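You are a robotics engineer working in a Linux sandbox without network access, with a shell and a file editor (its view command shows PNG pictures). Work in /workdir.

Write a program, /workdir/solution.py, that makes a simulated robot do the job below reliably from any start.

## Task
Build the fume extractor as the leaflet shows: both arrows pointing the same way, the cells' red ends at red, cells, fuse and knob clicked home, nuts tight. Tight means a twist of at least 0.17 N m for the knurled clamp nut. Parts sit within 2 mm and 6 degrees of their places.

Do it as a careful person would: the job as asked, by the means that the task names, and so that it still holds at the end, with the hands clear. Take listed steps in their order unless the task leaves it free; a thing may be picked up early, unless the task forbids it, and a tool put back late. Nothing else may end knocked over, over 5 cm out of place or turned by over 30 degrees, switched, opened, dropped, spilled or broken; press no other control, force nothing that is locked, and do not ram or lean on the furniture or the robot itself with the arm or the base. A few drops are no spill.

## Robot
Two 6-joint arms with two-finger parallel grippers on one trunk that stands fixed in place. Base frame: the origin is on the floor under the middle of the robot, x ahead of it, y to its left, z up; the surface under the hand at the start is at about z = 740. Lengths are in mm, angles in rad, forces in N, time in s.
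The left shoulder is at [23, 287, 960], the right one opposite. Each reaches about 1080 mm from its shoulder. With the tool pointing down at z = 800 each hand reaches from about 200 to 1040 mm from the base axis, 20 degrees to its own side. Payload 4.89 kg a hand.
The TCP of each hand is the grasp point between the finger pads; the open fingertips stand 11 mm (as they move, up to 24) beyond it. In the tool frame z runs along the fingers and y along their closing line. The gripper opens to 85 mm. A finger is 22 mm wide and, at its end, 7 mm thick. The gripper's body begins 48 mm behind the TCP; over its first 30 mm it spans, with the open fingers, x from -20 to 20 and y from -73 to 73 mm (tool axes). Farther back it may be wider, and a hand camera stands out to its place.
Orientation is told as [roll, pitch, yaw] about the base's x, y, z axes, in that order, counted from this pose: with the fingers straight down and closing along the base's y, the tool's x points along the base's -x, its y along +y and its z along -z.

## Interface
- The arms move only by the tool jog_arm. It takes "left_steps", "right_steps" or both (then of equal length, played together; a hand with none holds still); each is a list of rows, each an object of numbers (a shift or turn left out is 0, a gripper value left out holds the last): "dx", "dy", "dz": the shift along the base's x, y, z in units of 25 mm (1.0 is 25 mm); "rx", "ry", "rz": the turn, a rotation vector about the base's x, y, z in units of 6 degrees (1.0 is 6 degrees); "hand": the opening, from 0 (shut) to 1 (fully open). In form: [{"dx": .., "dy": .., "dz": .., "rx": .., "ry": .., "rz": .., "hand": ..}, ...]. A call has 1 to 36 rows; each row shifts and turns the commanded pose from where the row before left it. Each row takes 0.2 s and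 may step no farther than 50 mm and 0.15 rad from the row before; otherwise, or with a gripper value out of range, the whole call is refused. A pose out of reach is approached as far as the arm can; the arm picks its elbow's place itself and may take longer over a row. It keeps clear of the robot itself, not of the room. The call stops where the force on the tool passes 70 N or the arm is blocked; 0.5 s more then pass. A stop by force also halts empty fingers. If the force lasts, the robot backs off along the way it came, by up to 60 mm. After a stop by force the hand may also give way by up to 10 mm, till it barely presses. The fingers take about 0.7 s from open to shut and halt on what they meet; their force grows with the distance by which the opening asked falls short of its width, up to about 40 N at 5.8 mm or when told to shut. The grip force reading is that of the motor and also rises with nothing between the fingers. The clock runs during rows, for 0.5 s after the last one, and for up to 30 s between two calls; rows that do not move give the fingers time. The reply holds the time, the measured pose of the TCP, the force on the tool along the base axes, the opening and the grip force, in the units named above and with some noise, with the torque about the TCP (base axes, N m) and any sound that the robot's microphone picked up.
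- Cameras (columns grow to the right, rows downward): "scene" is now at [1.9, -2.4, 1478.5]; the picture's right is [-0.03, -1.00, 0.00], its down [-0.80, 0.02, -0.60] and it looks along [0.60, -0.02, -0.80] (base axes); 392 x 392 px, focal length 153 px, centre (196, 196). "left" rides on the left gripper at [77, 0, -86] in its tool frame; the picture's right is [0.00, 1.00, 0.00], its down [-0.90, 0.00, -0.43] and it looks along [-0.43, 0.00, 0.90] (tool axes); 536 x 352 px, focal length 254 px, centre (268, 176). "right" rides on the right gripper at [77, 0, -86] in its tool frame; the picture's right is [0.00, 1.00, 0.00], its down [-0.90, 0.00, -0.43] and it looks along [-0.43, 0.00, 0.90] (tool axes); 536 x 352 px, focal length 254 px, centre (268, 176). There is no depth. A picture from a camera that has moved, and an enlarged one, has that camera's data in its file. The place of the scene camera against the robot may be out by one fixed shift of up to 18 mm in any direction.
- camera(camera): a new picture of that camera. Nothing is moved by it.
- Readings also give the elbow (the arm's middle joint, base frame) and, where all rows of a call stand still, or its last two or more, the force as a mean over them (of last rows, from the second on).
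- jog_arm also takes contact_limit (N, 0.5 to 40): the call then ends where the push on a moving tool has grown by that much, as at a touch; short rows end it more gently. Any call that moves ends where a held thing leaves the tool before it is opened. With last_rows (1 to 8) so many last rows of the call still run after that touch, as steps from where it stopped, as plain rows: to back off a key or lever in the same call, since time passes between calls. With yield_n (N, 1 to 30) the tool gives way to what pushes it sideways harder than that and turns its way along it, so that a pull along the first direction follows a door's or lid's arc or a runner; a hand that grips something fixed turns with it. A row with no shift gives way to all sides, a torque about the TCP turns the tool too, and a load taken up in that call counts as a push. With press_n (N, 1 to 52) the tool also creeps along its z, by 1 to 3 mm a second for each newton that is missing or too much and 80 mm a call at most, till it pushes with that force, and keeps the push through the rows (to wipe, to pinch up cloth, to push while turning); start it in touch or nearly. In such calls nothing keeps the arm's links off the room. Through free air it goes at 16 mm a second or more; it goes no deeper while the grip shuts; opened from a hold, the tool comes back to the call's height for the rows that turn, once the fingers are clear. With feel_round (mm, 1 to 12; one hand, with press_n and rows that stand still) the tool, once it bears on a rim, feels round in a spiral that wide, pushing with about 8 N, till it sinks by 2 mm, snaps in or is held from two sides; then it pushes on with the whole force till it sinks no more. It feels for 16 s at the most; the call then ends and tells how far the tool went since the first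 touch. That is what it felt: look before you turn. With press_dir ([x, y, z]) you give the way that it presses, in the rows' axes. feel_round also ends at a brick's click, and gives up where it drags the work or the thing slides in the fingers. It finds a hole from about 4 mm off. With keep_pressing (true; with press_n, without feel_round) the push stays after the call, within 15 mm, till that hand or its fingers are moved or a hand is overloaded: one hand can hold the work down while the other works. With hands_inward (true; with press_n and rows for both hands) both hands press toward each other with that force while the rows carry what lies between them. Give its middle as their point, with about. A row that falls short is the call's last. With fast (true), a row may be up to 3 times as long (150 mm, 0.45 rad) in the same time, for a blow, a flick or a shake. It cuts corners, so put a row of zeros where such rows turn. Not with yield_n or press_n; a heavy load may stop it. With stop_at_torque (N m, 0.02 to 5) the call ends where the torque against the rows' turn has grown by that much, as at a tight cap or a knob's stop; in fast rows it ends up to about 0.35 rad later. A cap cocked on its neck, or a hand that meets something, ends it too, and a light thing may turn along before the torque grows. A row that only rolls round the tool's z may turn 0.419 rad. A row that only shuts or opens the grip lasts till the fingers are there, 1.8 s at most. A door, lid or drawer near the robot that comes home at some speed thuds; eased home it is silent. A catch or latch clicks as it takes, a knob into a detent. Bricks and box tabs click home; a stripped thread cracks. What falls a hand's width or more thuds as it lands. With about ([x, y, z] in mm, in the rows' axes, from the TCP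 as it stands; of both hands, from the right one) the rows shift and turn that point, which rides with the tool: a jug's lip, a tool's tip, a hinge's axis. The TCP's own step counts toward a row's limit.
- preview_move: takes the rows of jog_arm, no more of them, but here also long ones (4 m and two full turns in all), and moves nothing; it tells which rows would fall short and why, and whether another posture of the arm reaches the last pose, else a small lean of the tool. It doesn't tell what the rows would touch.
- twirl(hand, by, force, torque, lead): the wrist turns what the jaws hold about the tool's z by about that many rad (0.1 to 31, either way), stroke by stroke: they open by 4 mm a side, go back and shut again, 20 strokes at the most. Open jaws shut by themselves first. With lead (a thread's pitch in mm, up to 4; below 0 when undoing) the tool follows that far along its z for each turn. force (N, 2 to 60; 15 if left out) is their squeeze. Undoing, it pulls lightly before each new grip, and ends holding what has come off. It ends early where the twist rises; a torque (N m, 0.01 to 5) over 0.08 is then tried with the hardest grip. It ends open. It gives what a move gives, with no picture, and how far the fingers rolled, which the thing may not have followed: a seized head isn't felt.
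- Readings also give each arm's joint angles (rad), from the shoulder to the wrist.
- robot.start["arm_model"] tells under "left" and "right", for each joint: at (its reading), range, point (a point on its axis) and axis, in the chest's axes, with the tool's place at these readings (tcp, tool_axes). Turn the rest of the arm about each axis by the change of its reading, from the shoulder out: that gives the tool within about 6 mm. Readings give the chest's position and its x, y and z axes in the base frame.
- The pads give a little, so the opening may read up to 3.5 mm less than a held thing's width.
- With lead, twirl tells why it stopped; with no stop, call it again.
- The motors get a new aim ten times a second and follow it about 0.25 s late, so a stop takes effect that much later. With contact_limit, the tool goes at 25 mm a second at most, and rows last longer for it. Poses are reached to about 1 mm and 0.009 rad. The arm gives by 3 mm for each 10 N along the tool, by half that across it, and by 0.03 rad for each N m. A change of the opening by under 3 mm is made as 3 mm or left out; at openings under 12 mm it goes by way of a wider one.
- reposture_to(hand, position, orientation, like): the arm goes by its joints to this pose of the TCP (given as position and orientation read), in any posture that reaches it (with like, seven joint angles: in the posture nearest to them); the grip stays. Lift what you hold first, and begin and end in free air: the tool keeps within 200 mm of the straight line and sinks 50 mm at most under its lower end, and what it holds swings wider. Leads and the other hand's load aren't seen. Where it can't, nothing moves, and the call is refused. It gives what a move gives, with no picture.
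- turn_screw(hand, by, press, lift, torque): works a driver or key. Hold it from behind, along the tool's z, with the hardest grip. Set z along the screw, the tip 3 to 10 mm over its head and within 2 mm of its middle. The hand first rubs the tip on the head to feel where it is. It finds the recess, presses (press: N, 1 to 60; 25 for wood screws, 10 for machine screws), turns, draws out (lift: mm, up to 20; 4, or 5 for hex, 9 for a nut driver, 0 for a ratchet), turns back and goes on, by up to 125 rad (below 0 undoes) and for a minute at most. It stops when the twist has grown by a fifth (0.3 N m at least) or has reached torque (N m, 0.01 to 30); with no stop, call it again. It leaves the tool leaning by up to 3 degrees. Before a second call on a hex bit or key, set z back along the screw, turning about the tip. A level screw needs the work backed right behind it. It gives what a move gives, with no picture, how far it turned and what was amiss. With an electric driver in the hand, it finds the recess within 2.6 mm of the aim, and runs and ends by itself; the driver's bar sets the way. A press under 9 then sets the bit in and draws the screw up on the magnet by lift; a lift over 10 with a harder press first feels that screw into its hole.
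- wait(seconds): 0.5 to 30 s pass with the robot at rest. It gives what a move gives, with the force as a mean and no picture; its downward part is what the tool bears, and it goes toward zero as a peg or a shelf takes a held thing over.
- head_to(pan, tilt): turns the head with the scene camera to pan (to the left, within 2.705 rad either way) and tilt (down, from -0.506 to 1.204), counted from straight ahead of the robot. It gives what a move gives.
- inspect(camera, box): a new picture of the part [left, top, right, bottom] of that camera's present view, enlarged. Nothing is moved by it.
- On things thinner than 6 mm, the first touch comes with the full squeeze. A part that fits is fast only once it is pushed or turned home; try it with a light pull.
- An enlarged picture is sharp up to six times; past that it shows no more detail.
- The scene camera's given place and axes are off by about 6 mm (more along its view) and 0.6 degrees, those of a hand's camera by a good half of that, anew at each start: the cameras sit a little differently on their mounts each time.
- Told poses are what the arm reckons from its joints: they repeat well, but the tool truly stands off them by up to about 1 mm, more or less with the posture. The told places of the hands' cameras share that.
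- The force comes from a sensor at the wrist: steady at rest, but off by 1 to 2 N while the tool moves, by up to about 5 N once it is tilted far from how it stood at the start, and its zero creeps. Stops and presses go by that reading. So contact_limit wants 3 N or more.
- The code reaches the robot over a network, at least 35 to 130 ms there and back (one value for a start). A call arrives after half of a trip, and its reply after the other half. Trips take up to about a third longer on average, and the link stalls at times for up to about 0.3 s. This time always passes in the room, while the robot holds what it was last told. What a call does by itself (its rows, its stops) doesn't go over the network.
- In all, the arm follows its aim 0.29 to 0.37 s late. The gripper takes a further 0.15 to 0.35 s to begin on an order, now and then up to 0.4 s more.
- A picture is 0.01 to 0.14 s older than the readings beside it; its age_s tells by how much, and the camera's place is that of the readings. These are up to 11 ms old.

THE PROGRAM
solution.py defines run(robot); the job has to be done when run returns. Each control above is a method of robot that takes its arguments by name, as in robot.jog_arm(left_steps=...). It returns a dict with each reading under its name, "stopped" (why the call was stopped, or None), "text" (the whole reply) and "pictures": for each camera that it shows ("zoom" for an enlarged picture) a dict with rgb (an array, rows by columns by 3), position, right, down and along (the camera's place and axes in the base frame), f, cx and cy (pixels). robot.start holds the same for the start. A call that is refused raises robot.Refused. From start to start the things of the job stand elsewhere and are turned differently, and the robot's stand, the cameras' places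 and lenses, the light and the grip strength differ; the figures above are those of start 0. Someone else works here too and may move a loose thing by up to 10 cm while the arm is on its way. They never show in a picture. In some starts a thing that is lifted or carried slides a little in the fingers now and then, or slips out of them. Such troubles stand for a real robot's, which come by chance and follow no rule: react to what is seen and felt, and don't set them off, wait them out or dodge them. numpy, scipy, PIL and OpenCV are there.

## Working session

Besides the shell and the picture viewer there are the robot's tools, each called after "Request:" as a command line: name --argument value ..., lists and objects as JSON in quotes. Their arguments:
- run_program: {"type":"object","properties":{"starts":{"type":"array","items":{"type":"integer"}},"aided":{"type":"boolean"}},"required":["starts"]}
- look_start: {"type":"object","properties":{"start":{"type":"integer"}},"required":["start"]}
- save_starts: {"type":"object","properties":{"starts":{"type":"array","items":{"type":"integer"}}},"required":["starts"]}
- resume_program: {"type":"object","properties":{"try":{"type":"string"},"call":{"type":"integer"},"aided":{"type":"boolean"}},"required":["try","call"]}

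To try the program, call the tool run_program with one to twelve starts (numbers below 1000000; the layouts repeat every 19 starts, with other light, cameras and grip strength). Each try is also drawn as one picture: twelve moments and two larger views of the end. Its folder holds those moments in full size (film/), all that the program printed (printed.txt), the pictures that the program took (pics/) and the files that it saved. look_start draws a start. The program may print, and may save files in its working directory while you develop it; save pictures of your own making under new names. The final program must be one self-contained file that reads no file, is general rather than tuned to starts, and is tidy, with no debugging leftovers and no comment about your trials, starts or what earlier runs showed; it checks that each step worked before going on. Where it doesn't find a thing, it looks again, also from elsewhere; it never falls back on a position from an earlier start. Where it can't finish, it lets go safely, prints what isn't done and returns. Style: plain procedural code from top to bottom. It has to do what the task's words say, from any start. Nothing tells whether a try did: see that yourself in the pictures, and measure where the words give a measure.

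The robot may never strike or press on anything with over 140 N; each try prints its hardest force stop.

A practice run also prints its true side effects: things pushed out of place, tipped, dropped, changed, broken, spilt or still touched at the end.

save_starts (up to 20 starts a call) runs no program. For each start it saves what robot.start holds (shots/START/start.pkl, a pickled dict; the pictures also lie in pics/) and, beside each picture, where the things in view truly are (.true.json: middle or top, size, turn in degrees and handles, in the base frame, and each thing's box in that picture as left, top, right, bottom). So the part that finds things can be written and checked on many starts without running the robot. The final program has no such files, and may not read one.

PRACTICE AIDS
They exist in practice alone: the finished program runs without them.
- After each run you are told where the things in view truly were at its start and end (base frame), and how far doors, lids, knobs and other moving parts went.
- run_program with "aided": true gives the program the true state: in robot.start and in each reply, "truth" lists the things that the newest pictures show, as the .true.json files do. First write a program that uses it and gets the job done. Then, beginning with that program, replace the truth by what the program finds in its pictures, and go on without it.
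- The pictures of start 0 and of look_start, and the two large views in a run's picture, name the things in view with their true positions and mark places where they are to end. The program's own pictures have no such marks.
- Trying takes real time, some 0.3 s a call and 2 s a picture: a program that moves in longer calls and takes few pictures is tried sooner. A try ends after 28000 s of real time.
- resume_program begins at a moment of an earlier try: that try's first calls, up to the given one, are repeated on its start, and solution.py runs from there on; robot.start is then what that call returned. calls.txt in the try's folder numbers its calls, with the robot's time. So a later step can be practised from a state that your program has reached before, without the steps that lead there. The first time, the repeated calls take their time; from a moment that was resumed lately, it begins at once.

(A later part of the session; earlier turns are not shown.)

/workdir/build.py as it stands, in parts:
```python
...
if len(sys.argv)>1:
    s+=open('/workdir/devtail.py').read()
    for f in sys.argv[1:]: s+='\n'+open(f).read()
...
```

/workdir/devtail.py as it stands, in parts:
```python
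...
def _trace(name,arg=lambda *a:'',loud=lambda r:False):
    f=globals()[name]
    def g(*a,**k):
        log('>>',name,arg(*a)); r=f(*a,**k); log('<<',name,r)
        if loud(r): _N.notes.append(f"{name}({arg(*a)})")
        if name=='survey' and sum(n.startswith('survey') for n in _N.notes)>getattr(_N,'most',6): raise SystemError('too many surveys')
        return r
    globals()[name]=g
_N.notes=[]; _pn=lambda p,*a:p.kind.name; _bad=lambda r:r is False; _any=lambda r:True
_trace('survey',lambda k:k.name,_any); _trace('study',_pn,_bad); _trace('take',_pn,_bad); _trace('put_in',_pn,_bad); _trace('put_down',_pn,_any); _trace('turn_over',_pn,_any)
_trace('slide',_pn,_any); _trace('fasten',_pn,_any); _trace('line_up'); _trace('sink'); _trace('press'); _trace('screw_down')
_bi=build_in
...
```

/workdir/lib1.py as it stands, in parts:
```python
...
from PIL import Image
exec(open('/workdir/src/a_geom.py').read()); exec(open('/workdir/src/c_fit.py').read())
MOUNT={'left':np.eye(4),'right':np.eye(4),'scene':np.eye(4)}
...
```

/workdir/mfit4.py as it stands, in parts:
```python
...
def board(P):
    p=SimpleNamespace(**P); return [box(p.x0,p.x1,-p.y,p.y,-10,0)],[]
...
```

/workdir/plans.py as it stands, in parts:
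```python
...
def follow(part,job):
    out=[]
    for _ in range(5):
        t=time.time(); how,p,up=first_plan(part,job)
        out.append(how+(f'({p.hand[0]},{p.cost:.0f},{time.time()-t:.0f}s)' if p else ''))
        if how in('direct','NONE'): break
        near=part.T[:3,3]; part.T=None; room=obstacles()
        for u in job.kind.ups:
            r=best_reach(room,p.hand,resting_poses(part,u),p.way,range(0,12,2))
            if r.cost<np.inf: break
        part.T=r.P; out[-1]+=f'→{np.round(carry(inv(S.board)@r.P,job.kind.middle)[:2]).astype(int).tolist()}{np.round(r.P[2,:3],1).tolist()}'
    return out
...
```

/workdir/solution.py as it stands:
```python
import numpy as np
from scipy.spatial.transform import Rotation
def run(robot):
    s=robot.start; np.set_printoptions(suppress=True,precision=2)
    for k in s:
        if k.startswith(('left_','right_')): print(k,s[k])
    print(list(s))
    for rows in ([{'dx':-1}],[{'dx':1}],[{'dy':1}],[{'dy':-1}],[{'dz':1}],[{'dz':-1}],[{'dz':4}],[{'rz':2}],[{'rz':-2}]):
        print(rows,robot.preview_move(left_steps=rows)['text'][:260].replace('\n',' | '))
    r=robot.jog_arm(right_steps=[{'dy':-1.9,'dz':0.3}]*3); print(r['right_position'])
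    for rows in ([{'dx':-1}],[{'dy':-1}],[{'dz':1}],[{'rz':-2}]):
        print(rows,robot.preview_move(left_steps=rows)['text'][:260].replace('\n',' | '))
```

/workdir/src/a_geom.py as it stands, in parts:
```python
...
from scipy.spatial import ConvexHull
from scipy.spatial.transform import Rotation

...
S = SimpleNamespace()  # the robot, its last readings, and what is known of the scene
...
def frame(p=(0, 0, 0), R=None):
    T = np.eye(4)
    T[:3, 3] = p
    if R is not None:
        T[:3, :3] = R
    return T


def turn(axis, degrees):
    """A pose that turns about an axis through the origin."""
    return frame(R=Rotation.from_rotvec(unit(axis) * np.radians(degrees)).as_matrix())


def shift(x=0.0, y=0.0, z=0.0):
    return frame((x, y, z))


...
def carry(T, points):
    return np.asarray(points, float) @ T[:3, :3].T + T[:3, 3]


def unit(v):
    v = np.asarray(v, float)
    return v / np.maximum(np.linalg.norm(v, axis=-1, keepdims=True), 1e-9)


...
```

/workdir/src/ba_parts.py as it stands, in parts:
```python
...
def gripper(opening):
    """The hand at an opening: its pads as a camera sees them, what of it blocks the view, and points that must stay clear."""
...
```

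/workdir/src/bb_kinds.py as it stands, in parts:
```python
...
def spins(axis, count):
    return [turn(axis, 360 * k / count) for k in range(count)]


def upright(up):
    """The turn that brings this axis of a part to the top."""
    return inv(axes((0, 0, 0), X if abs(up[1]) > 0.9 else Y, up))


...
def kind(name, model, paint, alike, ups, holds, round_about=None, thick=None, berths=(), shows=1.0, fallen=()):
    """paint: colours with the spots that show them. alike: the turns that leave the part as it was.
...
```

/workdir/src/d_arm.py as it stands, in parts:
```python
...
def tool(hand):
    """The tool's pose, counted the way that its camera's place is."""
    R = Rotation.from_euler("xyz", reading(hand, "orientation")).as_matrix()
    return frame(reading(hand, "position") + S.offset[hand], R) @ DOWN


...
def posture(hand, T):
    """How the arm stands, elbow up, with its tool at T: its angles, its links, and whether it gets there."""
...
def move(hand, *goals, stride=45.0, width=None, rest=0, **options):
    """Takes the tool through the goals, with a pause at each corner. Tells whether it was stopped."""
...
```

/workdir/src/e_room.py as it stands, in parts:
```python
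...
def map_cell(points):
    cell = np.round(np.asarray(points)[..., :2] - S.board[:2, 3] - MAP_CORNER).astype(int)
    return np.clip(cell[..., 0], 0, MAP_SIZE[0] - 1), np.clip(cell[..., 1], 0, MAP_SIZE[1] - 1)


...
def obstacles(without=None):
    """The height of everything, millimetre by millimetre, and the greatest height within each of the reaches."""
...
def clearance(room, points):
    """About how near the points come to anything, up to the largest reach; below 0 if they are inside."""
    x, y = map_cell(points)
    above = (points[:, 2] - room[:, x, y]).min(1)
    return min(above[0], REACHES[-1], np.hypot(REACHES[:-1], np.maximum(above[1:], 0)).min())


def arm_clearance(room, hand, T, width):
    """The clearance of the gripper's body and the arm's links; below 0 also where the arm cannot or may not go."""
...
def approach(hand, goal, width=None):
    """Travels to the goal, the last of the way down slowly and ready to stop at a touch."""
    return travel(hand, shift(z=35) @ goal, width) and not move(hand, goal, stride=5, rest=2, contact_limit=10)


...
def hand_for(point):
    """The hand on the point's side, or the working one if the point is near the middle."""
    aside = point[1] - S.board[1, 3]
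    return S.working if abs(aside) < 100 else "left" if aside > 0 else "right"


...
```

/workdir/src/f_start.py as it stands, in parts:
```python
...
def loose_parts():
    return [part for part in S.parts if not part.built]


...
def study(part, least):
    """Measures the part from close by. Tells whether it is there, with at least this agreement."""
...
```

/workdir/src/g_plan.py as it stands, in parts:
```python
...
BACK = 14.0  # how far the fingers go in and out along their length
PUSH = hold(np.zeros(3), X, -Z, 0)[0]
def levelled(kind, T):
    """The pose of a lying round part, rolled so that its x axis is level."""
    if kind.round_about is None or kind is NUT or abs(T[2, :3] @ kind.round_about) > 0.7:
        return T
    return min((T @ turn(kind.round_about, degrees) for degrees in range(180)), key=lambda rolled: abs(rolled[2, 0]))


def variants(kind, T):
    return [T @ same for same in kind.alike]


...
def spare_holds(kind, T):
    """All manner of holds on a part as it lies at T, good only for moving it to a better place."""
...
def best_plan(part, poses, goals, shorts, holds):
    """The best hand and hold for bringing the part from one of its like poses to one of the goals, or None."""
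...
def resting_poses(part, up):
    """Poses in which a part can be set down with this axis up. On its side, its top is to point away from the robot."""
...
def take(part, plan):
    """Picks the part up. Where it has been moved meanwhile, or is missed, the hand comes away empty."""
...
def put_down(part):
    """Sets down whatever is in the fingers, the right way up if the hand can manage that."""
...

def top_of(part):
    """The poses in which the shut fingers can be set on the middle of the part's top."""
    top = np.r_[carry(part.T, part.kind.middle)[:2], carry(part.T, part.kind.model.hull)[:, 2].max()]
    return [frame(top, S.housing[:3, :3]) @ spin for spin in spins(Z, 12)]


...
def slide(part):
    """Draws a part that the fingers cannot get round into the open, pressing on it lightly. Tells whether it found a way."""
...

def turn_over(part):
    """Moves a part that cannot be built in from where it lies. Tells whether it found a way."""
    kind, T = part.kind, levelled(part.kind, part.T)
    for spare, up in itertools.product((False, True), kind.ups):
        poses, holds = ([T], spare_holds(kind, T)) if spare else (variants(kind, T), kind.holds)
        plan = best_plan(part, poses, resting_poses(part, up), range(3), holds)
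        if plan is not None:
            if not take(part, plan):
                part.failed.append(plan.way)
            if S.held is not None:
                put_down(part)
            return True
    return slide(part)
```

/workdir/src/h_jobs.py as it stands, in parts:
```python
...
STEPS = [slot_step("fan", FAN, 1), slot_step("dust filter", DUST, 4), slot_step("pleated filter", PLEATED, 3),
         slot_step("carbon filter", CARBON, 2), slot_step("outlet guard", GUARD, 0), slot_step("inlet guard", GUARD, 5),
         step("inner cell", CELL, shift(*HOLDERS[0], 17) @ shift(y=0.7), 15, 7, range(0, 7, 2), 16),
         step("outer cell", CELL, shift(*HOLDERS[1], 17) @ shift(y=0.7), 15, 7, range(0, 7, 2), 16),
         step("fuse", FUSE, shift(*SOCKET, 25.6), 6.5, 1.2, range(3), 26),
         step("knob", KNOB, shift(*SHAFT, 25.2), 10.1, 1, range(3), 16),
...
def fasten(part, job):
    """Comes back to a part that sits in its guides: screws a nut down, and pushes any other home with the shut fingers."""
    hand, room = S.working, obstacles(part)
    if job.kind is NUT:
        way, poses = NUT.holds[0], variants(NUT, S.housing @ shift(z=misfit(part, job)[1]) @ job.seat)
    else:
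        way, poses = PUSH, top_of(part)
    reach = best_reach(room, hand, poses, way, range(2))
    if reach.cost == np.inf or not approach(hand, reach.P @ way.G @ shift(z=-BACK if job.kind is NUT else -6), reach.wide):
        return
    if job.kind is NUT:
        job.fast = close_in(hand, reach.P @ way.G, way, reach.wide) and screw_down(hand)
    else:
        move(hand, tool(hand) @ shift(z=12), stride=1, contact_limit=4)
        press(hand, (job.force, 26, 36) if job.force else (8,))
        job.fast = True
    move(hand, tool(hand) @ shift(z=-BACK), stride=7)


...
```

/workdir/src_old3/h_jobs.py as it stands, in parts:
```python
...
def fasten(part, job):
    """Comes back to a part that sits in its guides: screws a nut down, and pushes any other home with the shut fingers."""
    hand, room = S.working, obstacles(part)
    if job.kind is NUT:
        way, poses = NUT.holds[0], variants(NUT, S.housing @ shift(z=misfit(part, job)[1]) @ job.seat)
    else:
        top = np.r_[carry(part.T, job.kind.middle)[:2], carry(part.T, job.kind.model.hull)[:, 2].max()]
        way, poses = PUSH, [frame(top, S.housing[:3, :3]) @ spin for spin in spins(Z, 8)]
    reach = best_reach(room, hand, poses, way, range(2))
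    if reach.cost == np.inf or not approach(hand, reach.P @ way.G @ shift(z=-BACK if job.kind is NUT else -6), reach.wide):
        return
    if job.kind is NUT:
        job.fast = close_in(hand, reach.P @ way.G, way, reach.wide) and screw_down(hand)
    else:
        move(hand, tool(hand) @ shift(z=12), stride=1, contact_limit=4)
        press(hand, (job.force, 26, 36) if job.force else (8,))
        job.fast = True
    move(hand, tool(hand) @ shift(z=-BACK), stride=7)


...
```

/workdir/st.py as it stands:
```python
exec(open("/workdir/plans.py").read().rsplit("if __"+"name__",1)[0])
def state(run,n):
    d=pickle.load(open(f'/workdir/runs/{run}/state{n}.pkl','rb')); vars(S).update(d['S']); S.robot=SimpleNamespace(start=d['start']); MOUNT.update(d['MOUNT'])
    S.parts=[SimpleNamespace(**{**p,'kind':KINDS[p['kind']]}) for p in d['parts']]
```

```bash
cd /workdir && python3 - <<'E'
def sub(f,a,b):
    s=open(f).read(); assert s.count(a)==1,(f,a,s.count(a)); open(f,'w').write(s.replace(a,b))
s=open('src/g_plan.py').read()
a=s.index('def top_of'); b=s.index('def turn_over')
s=s[:a]+'''def best_shove(part, hand):
    """The tool's first and last pose for pushing the part from the side to where it has the most room."""
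    room, crowded, fingers = obstacles(part), obstacles(), gripper(0).fingers
    points, floor = carry(shift(z=1.5) @ part.T, part.kind.crust), cv2.erode(room[0], np.ones((3, 3)))
    foot = np.r_[points.mean(0)[:2], points[:, 2].min()]
    space = cv2.distanceTransform((room[0] < foot[2]).astype(np.uint8), cv2.DIST_L2, 3)
    options = []
    for heading, spin, aside in itertools.product(spins(Z, 24), spins(Z, 4), (0, -6, 6)):
        way = heading[:3, 0]
        behind = (frame(foot) @ heading @ shift(((points - foot) @ way).min() - gap, aside) @ spin @ PUSH.G for gap in (8, 10, 13))
        start = next((T for T in behind if clearance(crowded, carry(T, fingers)) > 1.2), None)
        for length in range(0, 0 if start is None else 60, 5):
            T, moved = frame(length * way) @ start, points + length * way
            if ((moved[:, 2] < floor[map_cell(moved)]).any() or floor[map_cell(moved.mean(0))] < floor[map_cell(foot)] - 2
                    or clearance(room, carry(T, fingers)) < 1 or arm_clearance(room, hand, T, 0) < 2):
                break
            gain = min(space[map_cell(moved)].min(), 25) - length / 20 - abs(aside) / 3 - abs(posture(hand, T).angles[3])
            options += [(gain, start, T)] * (length >= 10)
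    return max(options, key=lambda option: option[0], default=(0, None, None))[1:]


def shove(part):
    """Pushes a part that the fingers cannot get round into the open. Tells whether it found a way."""
    hand = hand_for(part.T[:3, 3])
    start, end = best_shove(part, hand)
    if start is not None and approach(hand, start, 0):
        move(hand, end, stride=2, contact_limit=5)
        part.T = frame((tool(hand) - start)[:3, 3] * (1, 1, 0)) @ part.T
        move(hand, frame(BACK * Z - 3 * unit((end - start)[:3, 3])) @ tool(hand), stride=7)
    return start is not None


'''+s[b:]
open('src/g_plan.py','w').write(s)
sub('src/g_plan.py','return slide(part)','return shove(part)')
sub('src/h_jobs.py','''        way, poses = PUSH, top_of(part)
''','''        top = np.r_[carry(part.T, job.kind.middle)[:2], carry(part.T, job.kind.model.hull)[:, 2].max()]
        way, poses = PUSH, [frame(top, S.housing[:3, :3]) @ spin for spin in spins(Z, 8)]
''')
sub('devtail.py',"_trace('slide'","_trace('shove'")
sub('plans.py',"""        if how in('direct','NONE'): break
""","""        if how=='NONE':
            t=time.time(); a,b=best_shove(part,'right')
            if a is not None: part.T=frame((b-a)[:3,3])@part.T; out[-1]=f'shove{(b-a)[:2,3].round().tolist()}({time.time()-t:.0f}s)'; continue
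        if how in('direct','NONE'): break
""")
E
python3 - <<'E'
exec(open('/workdir/st.py').read())
state('015_start14',8); S.board=S.board@shift(z=-FEET)
part=[p for p in S.parts if p.kind is FUSE][0]
R=turn(Z,132)@upright(X)
for dx,dy in ((0,0),(0.5,0),(0,0.5),(-0.5,0),(0,-0.5)):
    part.T=frame(carry(S.board,(-109.41+dx,-60.79+dy,2.2)))@R@frame(-FUSE.middle); print(follow(part,STEPS[8]))
E
(timeout 500 python3 scatter.py 1 25 fuse dust guard > /tmp/p1.txt 2>&1 & timeout 500 python3 scatter.py 2 25 nut knob > /tmp/p2.txt 2>&1; wait); cat /tmp/p1.txt /tmp/p2.txt
```

```text
['shove[0.0, -10.0](1s)', 'shove[-5.0, 9.0](0s)', 'shove[10.0, 0.0](0s)', 'shove[0.0, -10.0](0s)', 'shove[-3.0, 10.0](1s)']
['shove[0.0, -10.0](0s)', 'shove[-5.0, 9.0](0s)', 'shove[10.0, 0.0](1s)', 'shove[0.0, -10.0](1s)', 'shove[-3.0, 10.0](1s)']
['shove[0.0, -10.0](1s)', 'shove[-5.0, 9.0](0s)', 'shove[10.0, 0.0](0s)', 'shove[0.0, -10.0](0s)', 'shove[-5.0, 9.0](0s)']
['shove[0.0, -10.0](1s)', 'shove[-5.0, 9.0](1s)', 'shove[10.0, 0.0](1s)', 'shove[0.0, 10.0](1s)', 'shove[-4.0, -14.0](1s)']
['shove[0.0, -10.0](1s)', 'shove[-7.0, 7.0](1s)', 'shove[10.0, -3.0](1s)', 'shove[0.0, 55.0](1s)', 'spare(r,8,1s)→[-230, -50][1.0, 0.0, 0.0]']
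fuse [ 0 16  9]
dust [ 0 24  1]
guard [ 0 23  2]
nut [ 0 11  4 10]
knob 23 [  3 157  10] [1. 0. 0.] 1 NONE
knob [ 1  6 18]
```

```bash
cd /workdir && python3 - <<'E'
def sub(f,a,b):
    s=open(f).read(); assert s.count(a)==1,(f,a,s.count(a)); open(f,'w').write(s.replace(a,b))
s=open('src/g_plan.py').read()
a=s.index('def turn_over')
s=s[:a]+'''def moving_plan(part):
    """A plan for setting the part down in the open, as near to the right way up as can be, or None."""
    kind, T = part.kind, levelled(part.kind, part.T)
    for spare, up in itertools.product((False, True), kind.ups):
        poses, holds = ([T], spare_holds(kind, T)) if spare else (variants(kind, T), kind.holds)
        plan = best_plan(part, poses, resting_poses(part, up), range(3), holds)
        if plan is not None:
            return plan
    return None


def in_the_way(part):
    """A loose neighbour without which the part could be moved, or None."""
    for other in loose_parts():
        T = other.T
        if other is not part and T is not None and cdist(carry(T, other.kind.crust), carry(part.T, part.kind.crust)).min() < 40:
            other.T = None
            plan = moving_plan(part)
            other.T = T
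            if plan is not None:
                return other
    return None


def rearrange(part):
    """Turns over or moves a part that cannot be built in from where it lies, or else its neighbour. Tells whether it found a way."""
    moved, plan = part, moving_plan(part)
    if plan is None:
        moved = in_the_way(part)
        plan = moving_plan(moved) if moved is not None and study(moved, FAIR) else None
    if plan is None:
        return shove(part)
    if not take(moved, plan):
        moved.failed.append(plan.way)
    if S.held is not None:
        put_down(moved)
    return True
'''
open('src/g_plan.py','w').write(s)
sub('src/h_jobs.py','turn_over(part)','rearrange(part)')
sub('src/a_geom.py','from scipy.spatial.transform','from scipy.spatial.distance import cdist\nfrom scipy.spatial.transform')
sub('devtail.py',"_trace('turn_over'","_trace('rearrange'")
E
python3 - <<'E'
exec(open('/workdir/st.py').read())
state('015_start14',8); S.board=S.board@shift(z=-FEET)
part=[p for p in S.parts if p.kind is FUSE][0]
R=turn(Z,132)@upright(X)
for dx,dy in ((0,0),(0.5,0),(0,0.5),(-0.5,0),(0,-0.5)):
    part.T=frame(carry(S.board,(-109.41+dx,-60.79+dy,2.2)))@R@frame(-FUSE.middle); o=in_the_way(part); print(o and (o.kind.name,moving_plan(o).cost))
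o.T=None; print(follow(part,STEPS[8]))
E
python3 build.py x0.py
```

```text
('knob', np.float64(6.108405653236035))
('knob', np.float64(6.108405653236035))
('knob', np.float64(6.108405653236035))
('knob', np.float64(6.108405653236035))
('knob', np.float64(6.108405653236035))
['spare(r,12,1s)→[-230, -50][1.0, 0.0, 0.0]', 'direct(r,35,0s)']
1784 lines
```

Request:
run_program --starts '[38,42,49,52,40,44]'

```text
start 38: the program ran to its end; ended at 1615 s after 768 calls; force stops 0; side effects: none; picture: runs/017_start38/film.png
truly, at the start (base frame, mm): wire guard middle [543.0, 105.0, 780.0], turned 0.0 degrees; dust filter middle [645.0, 105.0, 780.0], turned 0.0 degrees; pleated filter middle [735.0, 105.0, 780.0], turned 0.0 degrees; carbon filter middle [499.0, 105.0, 780.0], turned 0.0 degrees; fan insert middle [752.0, 209.0, 752.0], turned -99.0 degrees; wire guard middle [689.0, 105.0, 780.0], turned 0.0 degrees; duct cover middle [665.0, -228.0, 770.0], turned -84.0 degrees; lithium cell middle [585.0, -215.0, 763.0], turned -90.0 degrees; knurled clamp nut middle [458.0, -212.0, 751.0], turned -76.0 degrees; lithium cell middle [545.0, -215.0, 763.0], turned -90.0 degrees; knurled clamp nut middle [411.0, -266.0, 748.0], turned 175.0 degrees; flat fuse middle [499.0, -95.0, 761.0], turned -90.0 degrees; speed control knob middle [450.0, -111.0, 748.0], turned -102.0 degrees; extractor housing middle [623.0, -55.0, 787.0], turned -90.0 degrees; extractor kit board middle [621.0, -55.0, 752.0], turned -90.0 degrees; yellow towel middle [611.0, 331.0, 762.0], its own corners [[663.0, 442.0, 747.0], [567.0, 430.0, 741.0], [550.0, 373.0, 749.0], [689.0, 239.0, 741.0]], 20% lying open
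truly, at the end (base frame, mm): wire guard middle [656.0, -118.0, 785.0], turned 90.0 degrees; dust filter middle [656.0, -9.0, 785.0], turned 90.0 degrees; fan insert middle [656.0, -90.0, 785.0], turned -90.0 degrees; wire guard middle [655.0, 9.0, 785.0], turned 90.0 degrees; duct cover middle [656.0, -54.0, 829.0], turned 90.0 degrees; lithium cell middle [563.0, -18.0, 768.0], turned -89.0 degrees; knurled clamp nut middle [616.0, -112.0, 828.0], turned -138.0 degrees; lithium cell middle [596.0, -18.0, 768.0], turned -90.0 degrees; knurled clamp nut middle [695.0, 4.0, 828.0], turned -41.0 degrees; flat fuse middle [574.0, -82.0, 786.0], turned -90.0 degrees; speed control knob middle [574.0, -112.0, 784.0], turned 134.0 degrees; teal t-shirt middle [568.0, -629.0, 786.0], its own corners (two of the hem, then the upper outer ends) [[469.0, -586.0, 742.0], [501.0, -605.0, 741.0], [471.0, -669.0, 770.0], [471.0, -654.0, 744.0]], the middle of its top edge [626.0, -650.0, 818.0], 12% lying open; yellow towel middle [611.0, 331.0, 762.0], its own corners [[663.0, 442.0, 747.0], [567.0, 430.0, 741.0], [550.0, 373.0, 749.0], [689.0, 239.0, 741.0]], 20% lying open
The fume extractor is built.
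t 1615 real 3073 notes survey(fan) put_down(fan) rearrange(fan) fasten(cell) take(nut) put_down(nut) rearrange(nut) put_down(nut) rearrange(nut) study(nut) survey(nut) put_down(nut) rearrange(nut)

start 42: the program ran to its end; ended at 1914 s after 921 calls; force stops 0; side effects: none; picture: runs/017_start42/film.png
truly, at the start (base frame, mm): wire guard middle [643.0, 255.0, 780.0], turned 0.0 degrees; dust filter middle [745.0, 255.0, 780.0], turned 0.0 degrees; pleated filter middle [835.0, 255.0, 780.0], turned 0.0 degrees; carbon filter middle [599.0, 255.0, 780.0], turned 0.0 degrees; fan insert middle [689.0, 329.0, 777.0], turned -141.0 degrees; wire guard middle [789.0, 255.0, 780.0], turned 0.0 degrees; duct cover middle [773.0, -79.0, 771.0], turned -76.0 degrees; lithium cell middle [685.0, -65.0, 763.0], turned -90.0 degrees; knurled clamp nut middle [557.0, -50.0, 751.0], turned -92.0 degrees; lithium cell middle [645.0, -65.0, 763.0], turned -90.0 degrees; knurled clamp nut middle [504.0, -96.0, 748.0], turned 145.0 degrees; flat fuse middle [561.0, 51.0, 742.0], turned -9.0 degrees; speed control knob middle [599.0, 3.0, 758.0], turned -90.0 degrees; yellow towel middle [711.0, 481.0, 762.0], its own corners [[763.0, 592.0, 747.0], [667.0, 580.0, 741.0], [650.0, 523.0, 749.0], [789.0, 389.0, 741.0]], 20% lying open; extractor housing middle [723.0, 95.0, 787.0], turned -90.0 degrees; extractor kit board middle [721.0, 95.0, 752.0], turned -90.0 degrees
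truly, at the end (base frame, mm): wire guard middle [755.0, 158.0, 785.0], turned -90.0 degrees; dust filter middle [755.0, 140.0, 785.0], turned 90.0 degrees; pleated filter middle [755.0, 116.0, 785.0], turned 90.0 degrees; carbon filter middle [755.0, 90.0, 785.0], turned 90.0 degrees; fan insert middle [755.0, 59.0, 785.0], turned -90.0 degrees; wire guard middle [756.0, 31.0, 785.0], turned 90.0 degrees; duct cover middle [755.0, 94.0, 829.0], turned -90.0 degrees; lithium cell middle [662.0, 131.0, 768.0], turned -90.0 degrees; knurled clamp nut middle [795.0, 153.0, 828.0], turned 45.0 degrees; lithium cell middle [695.0, 131.0, 768.0], turned -90.0 degrees; knurled clamp nut middle [716.0, 37.0, 828.0], turned -101.0 degrees; flat fuse middle [673.0, 67.0, 786.0], turned 91.0 degrees; speed control knob middle [673.0, 37.0, 784.0], turned -61.0 degrees; teal t-shirt middle [668.0, -479.0, 786.0], its own corners (two of the hem, then the upper outer ends) [[569.0, -436.0, 742.0], [601.0, -455.0, 741.0], [571.0, -519.0, 770.0], [571.0, -504.0, 744.0]], the middle of its top edge [726.0, -500.0, 818.0], 12% lying open; yellow towel middle [711.0, 481.0, 762.0], its own corners [[763.0, 592.0, 747.0], [667.0, 580.0, 741.0], [650.0, 523.0, 749.0], [789.0, 389.0, 741.0]], 20% lying open
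The fume extractor is built.
t 1914 real 3639 notes survey(fan) put_in(wire guard) put_down(wire guard) survey(wire guard) study(wire guard) survey(wire guard) study(wire guard) survey(wire guard) study(wire guard) survey(wire guard) take(wire guard) take(wire guard) survey(wire guard) fasten(cell) put_down(fuse) rearrange(fuse) fasten(fuse) fasten(knob) put_down(nut) rearrange(nut) put_in(nut) put_down(nut)

start 49: the program ran to its end; ended at 1426 s after 677 calls; force stops 0; side effects: none; picture: runs/017_start49/film.png
truly, at the start (base frame, mm): wire guard middle [693.0, 105.0, 780.0], turned 0.0 degrees; dust filter middle [795.0, 105.0, 780.0], turned 0.0 degrees; pleated filter middle [885.0, 105.0, 780.0], turned 0.0 degrees; carbon filter middle [649.0, 105.0, 780.0], turned 0.0 degrees; fan insert middle [868.0, 218.0, 752.0], turned 178.0 degrees; wire guard middle [839.0, 105.0, 780.0], turned 0.0 degrees; duct cover middle [839.0, -215.0, 771.0], turned 0.0 degrees; lithium cell middle [736.0, -215.0, 763.0], turned -90.0 degrees; knurled clamp nut middle [589.0, -192.0, 748.0], turned -153.0 degrees; lithium cell middle [696.0, -215.0, 763.0], turned -90.0 degrees; knurled clamp nut middle [575.0, -272.0, 748.0], turned -13.0 degrees; flat fuse middle [544.0, -78.0, 742.0], turned 52.0 degrees; speed control knob middle [554.0, -138.0, 748.0], turned 76.0 degrees; teal t-shirt middle [718.0, -629.0, 786.0], its own corners (two of the hem, then the upper outer ends) [[619.0, -586.0, 742.0], [651.0, -604.0, 741.0], [621.0, -668.0, 770.0], [621.0, -654.0, 744.0]], the middle of its top edge [776.0, -650.0, 818.0], 12% lying open; extractor housing middle [773.0, -55.0, 787.0], turned -90.0 degrees; extractor kit board middle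 [771.0, -55.0, 752.0], turned -90.0 degrees
truly, at the end (base frame, mm): wire guard middle [804.0, -118.0, 785.0], turned -90.0 degrees; dust filter middle [805.0, -9.0, 785.0], turned 89.0 degrees; pleated filter middle [805.0, -33.0, 785.0], turned 90.0 degrees; carbon filter middle [805.0, -58.0, 785.0], turned -90.0 degrees; fan insert middle [805.0, -90.0, 785.0], turned -90.0 degrees; wire guard middle [805.0, 9.0, 785.0], turned 90.0 degrees; duct cover middle [804.0, -55.0, 829.0], turned 90.0 degrees; lithium cell middle [712.0, -18.0, 768.0], turned -90.0 degrees; knurled clamp nut middle [844.0, 4.0, 828.0], turned -17.0 degrees; lithium cell middle [745.0, -18.0, 768.0], turned -91.0 degrees; knurled clamp nut middle [765.0, -112.0, 828.0], turned 75.0 degrees; flat fuse middle [723.0, -82.0, 786.0], turned 89.0 degrees; speed control knob middle [723.0, -112.0, 784.0], turned 6.0 degrees; teal t-shirt middle [718.0, -629.0, 786.0], its own corners (two of the hem, then the upper outer ends) [[619.0, -586.0, 742.0], [651.0, -604.0, 741.0], [621.0, -668.0, 770.0], [621.0, -654.0, 744.0]], the middle of its top edge [776.0, -650.0, 818.0], 12% lying open; yellow towel middle [761.0, 331.0, 762.0], its own corners [[813.0, 443.0, 746.0], [717.0, 430.0, 741.0], [700.0, 373.0, 749.0], [839.0, 239.0, 741.0]], 20% lying open
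The fume extractor is built.
t 1426 real 2706 notes survey(fan) put_down(fan) rearrange(fan) fasten(cell) fasten(fuse) put_down(nut) rearrange(nut) put_down(nut) rearrange(nut)

start 52: the program ran to its end; ended at 1528 s after 761 calls; force stops 0; side effects: none; picture: runs/017_start52/film.png
truly, at the start (base frame, mm): wire guard middle [593.0, 205.0, 780.0], turned 0.0 degrees; dust filter middle [695.0, 205.0, 780.0], turned 0.0 degrees; pleated filter middle [785.0, 205.0, 780.0], turned 0.0 degrees; carbon filter middle [549.0, 205.0, 780.0], turned 0.0 degrees; fan insert middle [642.0, 248.0, 780.0], turned 68.0 degrees; wire guard middle [739.0, 205.0, 780.0], turned 0.0 degrees; duct cover middle [756.0, -143.0, 769.0], turned 92.0 degrees; lithium cell middle [680.0, -93.0, 759.0], turned -84.0 degrees; knurled clamp nut middle [475.0, -85.0, 748.0], turned 36.0 degrees; lithium cell middle [595.0, -115.0, 763.0], turned -90.0 degrees; knurled clamp nut middle [508.0, -188.0, 748.0], turned 18.0 degrees; flat fuse middle [564.0, -16.0, 752.0], turned 42.0 degrees; speed control knob middle [549.0, -47.0, 758.0], turned -90.0 degrees; extractor housing middle [673.0, 45.0, 787.0], turned -90.0 degrees; extractor kit board middle [671.0, 45.0, 752.0], turned -90.0 degrees; yellow towel middle [661.0, 431.0, 762.0], its own corners [[713.0, 542.0, 747.0], [617.0, 530.0, 741.0], [600.0, 473.0, 749.0], [739.0, 339.0, 741.0]], 20% lying open
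truly, at the end (base frame, mm): wire guard middle [706.0, -18.0, 785.0], turned 90.0 degrees; dust filter middle [705.0, 90.0, 785.0], turned 90.0 degrees; pleated filter middle [705.0, 66.0, 785.0], turned 90.0 degrees; carbon filter middle [705.0, 41.0, 785.0], turned -90.0 degrees; fan insert middle [705.0, 10.0, 785.0], turned -90.0 degrees; wire guard middle [706.0, 109.0, 785.0], turned 90.0 degrees; duct cover middle [705.0, 45.0, 829.0], turned 90.0 degrees; lithium cell middle [645.0, 81.0, 768.0], turned -90.0 degrees; knurled clamp nut middle [745.0, 103.0, 828.0], turned 150.0 degrees; lithium cell middle [612.0, 81.0, 768.0], turned -90.0 degrees; knurled clamp nut middle [666.0, -13.0, 828.0], turned 79.0 degrees; flat fuse middle [623.0, 17.0, 786.0], turned 91.0 degrees; speed control knob middle [623.0, -13.0, 784.0], turned -2.0 degrees; teal t-shirt middle [618.0, -529.0, 786.0], its own corners (two of the hem, then the upper outer ends) [[519.0, -486.0, 742.0], [551.0, -505.0, 741.0], [521.0, -569.0, 770.0], [521.0, -554.0, 744.0]], the middle of its top edge [676.0, -550.0, 818.0], 12% lying open; yellow towel middle [661.0, 431.0, 762.0], its own corners [[713.0, 542.0, 747.0], [617.0, 530.0, 741.0], [600.0, 473.0, 749.0], [739.0, 339.0, 741.0]], 20% lying open
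The fume extractor is built.
t 1528 real 2894 notes survey(fan) put_in(cell) put_down(cell) survey(cell) fasten(cell) put_down(fuse) rearrange(fuse) fasten(fuse)

start 40: the program ran to its end; ended at 1394 s after 664 calls; force stops 0; side effects: none; picture: runs/017_start40/film.png
truly, at the start (base frame, mm): wire guard middle [593.0, 155.0, 780.0], turned 0.0 degrees; dust filter middle [695.0, 155.0, 780.0], turned 0.0 degrees; pleated filter middle [785.0, 155.0, 780.0], turned 0.0 degrees; carbon filter middle [549.0, 155.0, 780.0], turned 0.0 degrees; fan insert middle [634.0, 259.0, 753.0], turned 83.0 degrees; wire guard middle [739.0, 155.0, 780.0], turned 0.0 degrees; duct cover middle [739.0, -165.0, 771.0], turned 0.0 degrees; lithium cell middle [635.0, -165.0, 763.0], turned -90.0 degrees; knurled clamp nut middle [549.0, -145.0, 758.0], turned -90.0 degrees; lithium cell middle [595.0, -165.0, 763.0], turned -90.0 degrees; knurled clamp nut middle [507.0, -273.0, 748.0], turned 150.0 degrees; flat fuse middle [527.0, -51.0, 752.0], turned -170.0 degrees; speed control knob middle [549.0, -97.0, 758.0], turned -90.0 degrees; extractor housing middle [673.0, -5.0, 787.0], turned -90.0 degrees; extractor kit board middle [671.0, -5.0, 752.0], turned -90.0 degrees; yellow towel middle [662.0, 381.0, 761.0], its own corners [[713.0, 492.0, 747.0], [617.0, 480.0, 741.0], [600.0, 423.0, 749.0], [741.0, 282.0, 741.0]], 21% lying open
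truly, at the end (base frame, mm): wire guard middle [706.0, -68.0, 785.0], turned 90.0 degrees; dust filter middle [706.0, 41.0, 785.0], turned 90.0 degrees; pleated filter middle [706.0, 17.0, 785.0], turned 90.0 degrees; carbon filter middle [706.0, -9.0, 785.0], turned 90.0 degrees; fan insert middle [706.0, -40.0, 785.0], turned -90.0 degrees; wire guard middle [706.0, 59.0, 785.0], turned 90.0 degrees; duct cover middle [706.0, -4.0, 829.0], turned 90.0 degrees; lithium cell middle [613.0, 31.0, 768.0], turned -90.0 degrees; knurled clamp nut middle [666.0, -63.0, 828.0], turned 19.0 degrees; lithium cell middle [646.0, 31.0, 768.0], turned -90.0 degrees; knurled clamp nut middle [745.0, 53.0, 828.0], turned -73.0 degrees; flat fuse middle [624.0, -33.0, 786.0], turned 90.0 degrees; speed control knob middle [624.0, -63.0, 784.0], turned -178.0 degrees; teal t-shirt middle [618.0, -579.0, 786.0], its own corners (two of the hem, then the upper outer ends) [[519.0, -536.0, 742.0], [551.0, -555.0, 741.0], [521.0, -619.0, 770.0], [521.0, -604.0, 744.0]], the middle of its top edge [676.0, -600.0, 818.0], 12% lying open; yellow towel middle [662.0, 381.0, 761.0], its own corners [[713.0, 492.0, 747.0], [617.0, 480.0, 741.0], [600.0, 423.0, 749.0], [741.0, 282.0, 741.0]], 21% lying open
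The fume extractor is built.
t 1394 real 2579 notes survey(fan) put_down(fan) rearrange(fan) fasten(cell) put_down(fuse) rearrange(fuse) fasten(fuse)

start 44: the program ran to its end; ended at 1352 s after 650 calls; force stops 0; side effects: none; picture: runs/017_start44/film.png
truly, at the start (base frame, mm): wire guard middle [543.0, 205.0, 780.0], turned 0.0 degrees; dust filter middle [645.0, 205.0, 780.0], turned 0.0 degrees; pleated filter middle [735.0, 205.0, 780.0], turned 0.0 degrees; carbon filter middle [499.0, 205.0, 780.0], turned 0.0 degrees; fan insert middle [593.0, 205.0, 780.0], turned 0.0 degrees; wire guard middle [689.0, 205.0, 780.0], turned 0.0 degrees; duct cover middle [679.0, -184.0, 764.0], turned -77.0 degrees; lithium cell middle [585.0, -115.0, 763.0], turned -90.0 degrees; knurled clamp nut middle [456.0, -124.0, 748.0], turned -111.0 degrees; lithium cell middle [545.0, -115.0, 763.0], turned -90.0 degrees; knurled clamp nut middle [506.0, -170.0, 758.0], turned 69.0 degrees; speed control knob middle [456.0, -56.0, 750.0], turned -67.0 degrees; yellow towel middle [611.0, 431.0, 762.0], its own corners [[663.0, 542.0, 747.0], [567.0, 530.0, 741.0], [550.0, 473.0, 749.0], [689.0, 339.0, 741.0]], 20% lying open; extractor housing middle [623.0, 45.0, 787.0], turned -90.0 degrees; teal t-shirt middle [568.0, -529.0, 786.0], its own corners (two of the hem, then the upper outer ends) [[469.0, -486.0, 742.0], [501.0, -505.0, 741.0], [471.0, -569.0, 770.0], [471.0, -554.0, 744.0]], the middle of its top edge [626.0, -550.0, 818.0], 12% lying open; extractor kit board middle [621.0, 45.0, 752.0], turned -90.0 degrees
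truly, at the end (base frame, mm): wire guard middle [655.0, -19.0, 785.0], turned 90.0 degrees; dust filter middle [655.0, 90.0, 785.0], turned 90.0 degrees; pleated filter middle [655.0, 67.0, 785.0], turned 90.0 degrees; carbon filter middle [655.0, 41.0, 785.0], turned 90.0 degrees; fan insert middle [655.0, 10.0, 785.0], turned -90.0 degrees; wire guard middle [655.0, 109.0, 785.0], turned 90.0 degrees; duct cover middle [655.0, 45.0, 829.0], turned 90.0 degrees; lithium cell middle [562.0, 81.0, 768.0], turned -91.0 degrees; knurled clamp nut middle [695.0, 103.0, 828.0], turned 37.0 degrees; lithium cell middle [595.0, 81.0, 768.0], turned -91.0 degrees; knurled clamp nut middle [615.0, -13.0, 828.0], turned 166.0 degrees; flat fuse middle [573.0, 17.0, 786.0], turned 90.0 degrees; speed control knob middle [573.0, -13.0, 784.0], turned 94.0 degrees; teal t-shirt middle [568.0, -529.0, 786.0], its own corners (two of the hem, then the upper outer ends) [[469.0, -486.0, 742.0], [501.0, -505.0, 741.0], [471.0, -569.0, 770.0], [471.0, -554.0, 744.0]], the middle of its top edge [626.0, -550.0, 818.0], 12% lying open; yellow towel middle [611.0, 431.0, 762.0], its own corners [[663.0, 542.0, 747.0], [567.0, 530.0, 741.0], [550.0, 473.0, 749.0], [689.0, 339.0, 741.0]], 20% lying open
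The fume extractor is built.
t 1352 real 2557 notes survey(fan) fasten(cell) fasten(fuse) fasten(knob)
```

```bash
cd /workdir; ls; ls runs | tail -20; wc -l src/*.py; cat lg.sh; cat build.py; cat x0.py devtail.py
```

```text
__pycache__
ba0.py
bench.py
build.py
cal0L.npy
cal9.pkl
dev.py
devtail.py
dv.py
dv2.py
fmap.py
h0.pkl
hfit.py
lg.sh
lib0.py
lib1.py
lib2.py
maprm.py
mfit.py
mfit2.py
mfit3.py
mfit4.py
mon.txt
mont.py
off.py
pfit.py
pics
plans.py
runs
scatter.py
shots
solution.py
src
src_old1
src_old2
src_old3
st.py
start0
t1.py
t10.py
t11.py
t2.py
t3.py
t4.py
t5.py
t6.py
t7.py
t8.py
t9.py
x0.py
x1.py
x2.py
x3.py
x4.py
x5.py
xlib.py
013_start37
014_start0
014_start11
014_start14
014_start3
014_start5
014_start6
015_start0
015_start11
015_start14
015_start3
015_start4
015_start5
016_start0
017_start38
017_start40
017_start42
017_start44
017_start49
017_start52
  163 src/a_geom.py
   93 src/ba_parts.py
  137 src/bb_kinds.py
  113 src/ca_fit.py
  123 src/cb_find.py
  112 src/d_arm.py
  235 src/e_room.py
  258 src/f_start.py
  263 src/g_plan.py
  195 src/h_jobs.py
 1692 total
#!/bin/bash
# lg.sh run from to  [all]
if [ -z "$4" ]; then F='jog_arm|housing|seek|settle'; else F='housing (left|right)|seek'; fi
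awk "/$2/{p=1} p{print} p&&/$3/{exit}" runs/$1/log.txt | grep -v -E "$F" | sed -e 's/stopped in row/STOP row/; s/: the force on the tool changed by as much as was asked//; s/ M=\[[^]]*\]//; s/ (left hand)//; s/ (right hand)//; s/contact_limit/cl/; s/, .press_dir.: \[0, 0, -1\]//' | cut -c1-${W:-190}
"""build.py [experiment.py] : joins src into solution.py, with the development tail and an experiment if one is named"""
import sys, glob
s=''.join(open(f).read() for f in sorted(glob.glob('/workdir/src/*.py')))
if len(sys.argv)>1:
    s+=open('/workdir/devtail.py').read()
    for f in sys.argv[1:]: s+='\n'+open(f).read()
open('/workdir/solution.py','w').write(s); compile(s,'solution.py','exec'); print(s.count('\n'),'lines')


# ======== development tail (not part of the final program)
import json as _json, os as _os, time as _time, pickle as _pickle, glob as _glob
from PIL import Image as _Image
np.set_printoptions(suppress=True, precision=2, linewidth=220)
_log = open('log.txt', 'w'); _N = SimpleNamespace(calls=0, pics=0, t0=_time.time())
def log(*a):
    print(f"[{S.now['time']:6.1f} c{_N.calls}]", *a, file=_log, flush=True)
def say(*a):
    log(*a); print(*a)
def d6(T): return difference(T) * [1, 1, 1, 57.3, 57.3, 57.3]
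def brief(h, o):
    extra = [l for l in o['text'].split('\n') if l and not l.startswith(('left_', 'right_', 'time', 'chest', 'head', 'truth'))]
    p = carry(inv(S.housing), tool(h)[:3, 3]) if getattr(S, 'housing', None) is not None else 0
    extra = [l.split('; the commanded')[0] for l in extra if 'joints allow' not in l]
    return f"{h[0]} p={np.round(p,1)} o={np.degrees(o[h+'_orientation']).round(1)} F={o[h+'_contact_force']} M={o[h+'_ft_torque']} w={o[h+'_opening']} g={o[h+'_grip_force']} {' | '.join(extra)}"
_call = call
def call(name, **a):
    o = _call(name, **a); _N.calls += 1
    if 'left_position' in o:
        h = a.get('hand') or ('left' if 'left_steps' in a else 'right' if 'right_steps' in a else S.working or 'left')
        opts = {k: (np.round(v, 2).tolist() if k == 'press_dir' else v) for k, v in a.items() if not k.endswith('steps') and k != 'hand'}
        log('  ', name, len(a.get(h + '_steps', [])), opts or '', brief(h, o))
    if name=='twirl': log('TWIRL',{k:v for k,v in o.items() if not k.startswith(('left_','right_','chest','head','pictures','text','truth'))})
    return o
def overlay(view, items, others=(), s=1.5):
    im = cv2.resize(np.ascontiguousarray(view.rgb).astype(np.uint8), None, fx=s, fy=s, interpolation=cv2.INTER_CUBIC)
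    for k, (m, T) in enumerate(items):
        for u in project(view, carry(T, m.points[edges_in_view(m, T, view, others)])):
            cv2.circle(im, (int((u[0] * s - 0.5) * 16), int((u[1] * s - 0.5) * 16)), 12, [(0, 255, 0), (0, 255, 255), (255, 0, 255)][k % 3], -1, cv2.LINE_AA, 4)
    return im
def show(tag, views, items, others=()):
    _N.pics += 1
    name = f"o{_N.pics:03d}_{tag.replace(' ', '_')}.jpg"
    if views: _Image.fromarray(np.hstack([overlay(v, items, others) for v in views[:3]])).save(name, quality=88)
    return name

def layout(): return int(_os.getcwd().split('start')[-1].split('_')[0])
KINDS={'fan':FAN,'dust':DUST,'pleated':PLEATED,'carbon':CARBON,'guard':GUARD,'cell':CELL,'fuse':FUSE,'knob':KNOB,'cover':COVER,'nut':NUT}
_settle=settle
def settle(kind,T,views,others,*a,**k):
    r=_settle(kind,T,views,others,*a,**k)
    if not getattr(_N,'quiet',0): log('settle',kind.name,f'w {r.worth:.2f} sup {r.support:.2f} col {r.colour:.2f} n {r.count} moved',d6(inv(T)@r.T),show(kind.name,views,[(kind.model,r.T)],others))
    return r
_rec=recognise
def recognise(kind,poses,views,others,*a,**k):
    _N.quiet=1; t=_time.time(); rs=_rec(kind,poses,views,others,*a,**k); _N.quiet=0; r=best_of(rs)
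    if len(views)==1: return rs
    log('recognise',kind.name,len(views),f'w {r.worth:.2f} sup {r.support:.2f} col {r.colour:.2f} n {r.count} at',carry(inv(S.board)@r.T,kind.middle),'up',r.T[2,:3],f'{_time.time()-t:.1f}s',show('r_'+kind.name,views,[(kind.model,r.T)],others)); return rs
_rest=resting
def resting(kind,T,view,room):
    _N.quiet=1; r=_rest(kind,T,view,room); _N.quiet=0; r.kind=kind; r.view=view; return r
_best=best_of
def best_of(f):
    r=_best(f)
    if hasattr(r,'kind'): log('seek',r.kind.name,f'w {r.worth:.2f} sup {r.support:.2f} col {r.colour:.2f} n {r.count} at',carry(inv(S.board)@r.T,r.kind.middle),'up',r.T[2,:3],show('s_'+r.kind.name,[r.view],[(r.kind.model,r.T)],things()) if r.worth>0.3 else '')
    return r
_hs=housing_in
def housing_in(v,*a):
    r=_hs(v,*a); log('housing',v.camera,round(r.support,2),d6(inv(S.housing)@r.T)); return r
_bp=best_plan
def best_plan(part,*a,**k):
    t=_time.time(); p=_bp(part,*a,**k)
    log('plan',part.kind.name,f'{_time.time()-t:.1f}s',p and f'cost {p.cost:.1f} {p.hand} hold {([w is p.way for w in part.kind.holds]+[True]).index(True)}/{len(part.kind.holds)} take {p.take.cost:.1f} short {p.take.short} wide {p.take.wide}'); return p
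_ch=check_hold
def check_hold():
    G=S.held.G; r=_ch(); log('hold',r,'change in tool',d6(inv(S.held.G)@G)); return r
_mf=misfit
def _trace(name,arg=lambda *a:'',loud=lambda r:False):
    f=globals()[name]
    def g(*a,**k):
        log('>>',name,arg(*a)); r=f(*a,**k); log('<<',name,r)
        if loud(r): _N.notes.append(f"{name}({arg(*a)})")
        if name=='survey' and sum(n.startswith('survey') for n in _N.notes)>getattr(_N,'most',6): raise SystemError('too many surveys')
        return r
    globals()[name]=g
_N.notes=[]; _pn=lambda p,*a:p.kind.name; _bad=lambda r:r is False; _any=lambda r:True
_trace('survey',lambda k:k.name,_any); _trace('study',_pn,_bad); _trace('take',_pn,_bad); _trace('put_in',_pn,_bad); _trace('put_down',_pn,_any); _trace('rearrange',_pn,_any)
_trace('shove',_pn,_any); _trace('fasten',_pn,_any); _trace('line_up'); _trace('sink'); _trace('press'); _trace('screw_down')
_bi=build_in
def build_in(job):
    log('=======',job.name); before=[id(p) for p in S.parts if p.built]; r=_bi(job)
    new=[p for p in S.parts if p.built and id(p) not in before]
    log('======= done',job.name,r,new and np.round(_mf(new[0],job),2))
    _pickle.dump(dict(S={k:v for k,v in vars(S).items() if k not in('robot','parts')},parts=[{**vars(p),'kind':[n for n,k in KINDS.items() if k is p.kind][0],'failed':[]} for p in S.parts],MOUNT=MOUNT,start={k:v for k,v in S.robot.start.items()},calls=_N.calls),open(f'state{[j is job for j in STEPS].index(True)+1}.pkl','wb'))
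    return r
_run=run
def run(robot):
    try: _run(robot)
    finally: print('t',round(S.now['time']),'real',round(_time.time()-_N.t0),'notes',' '.join(_N.notes))
```

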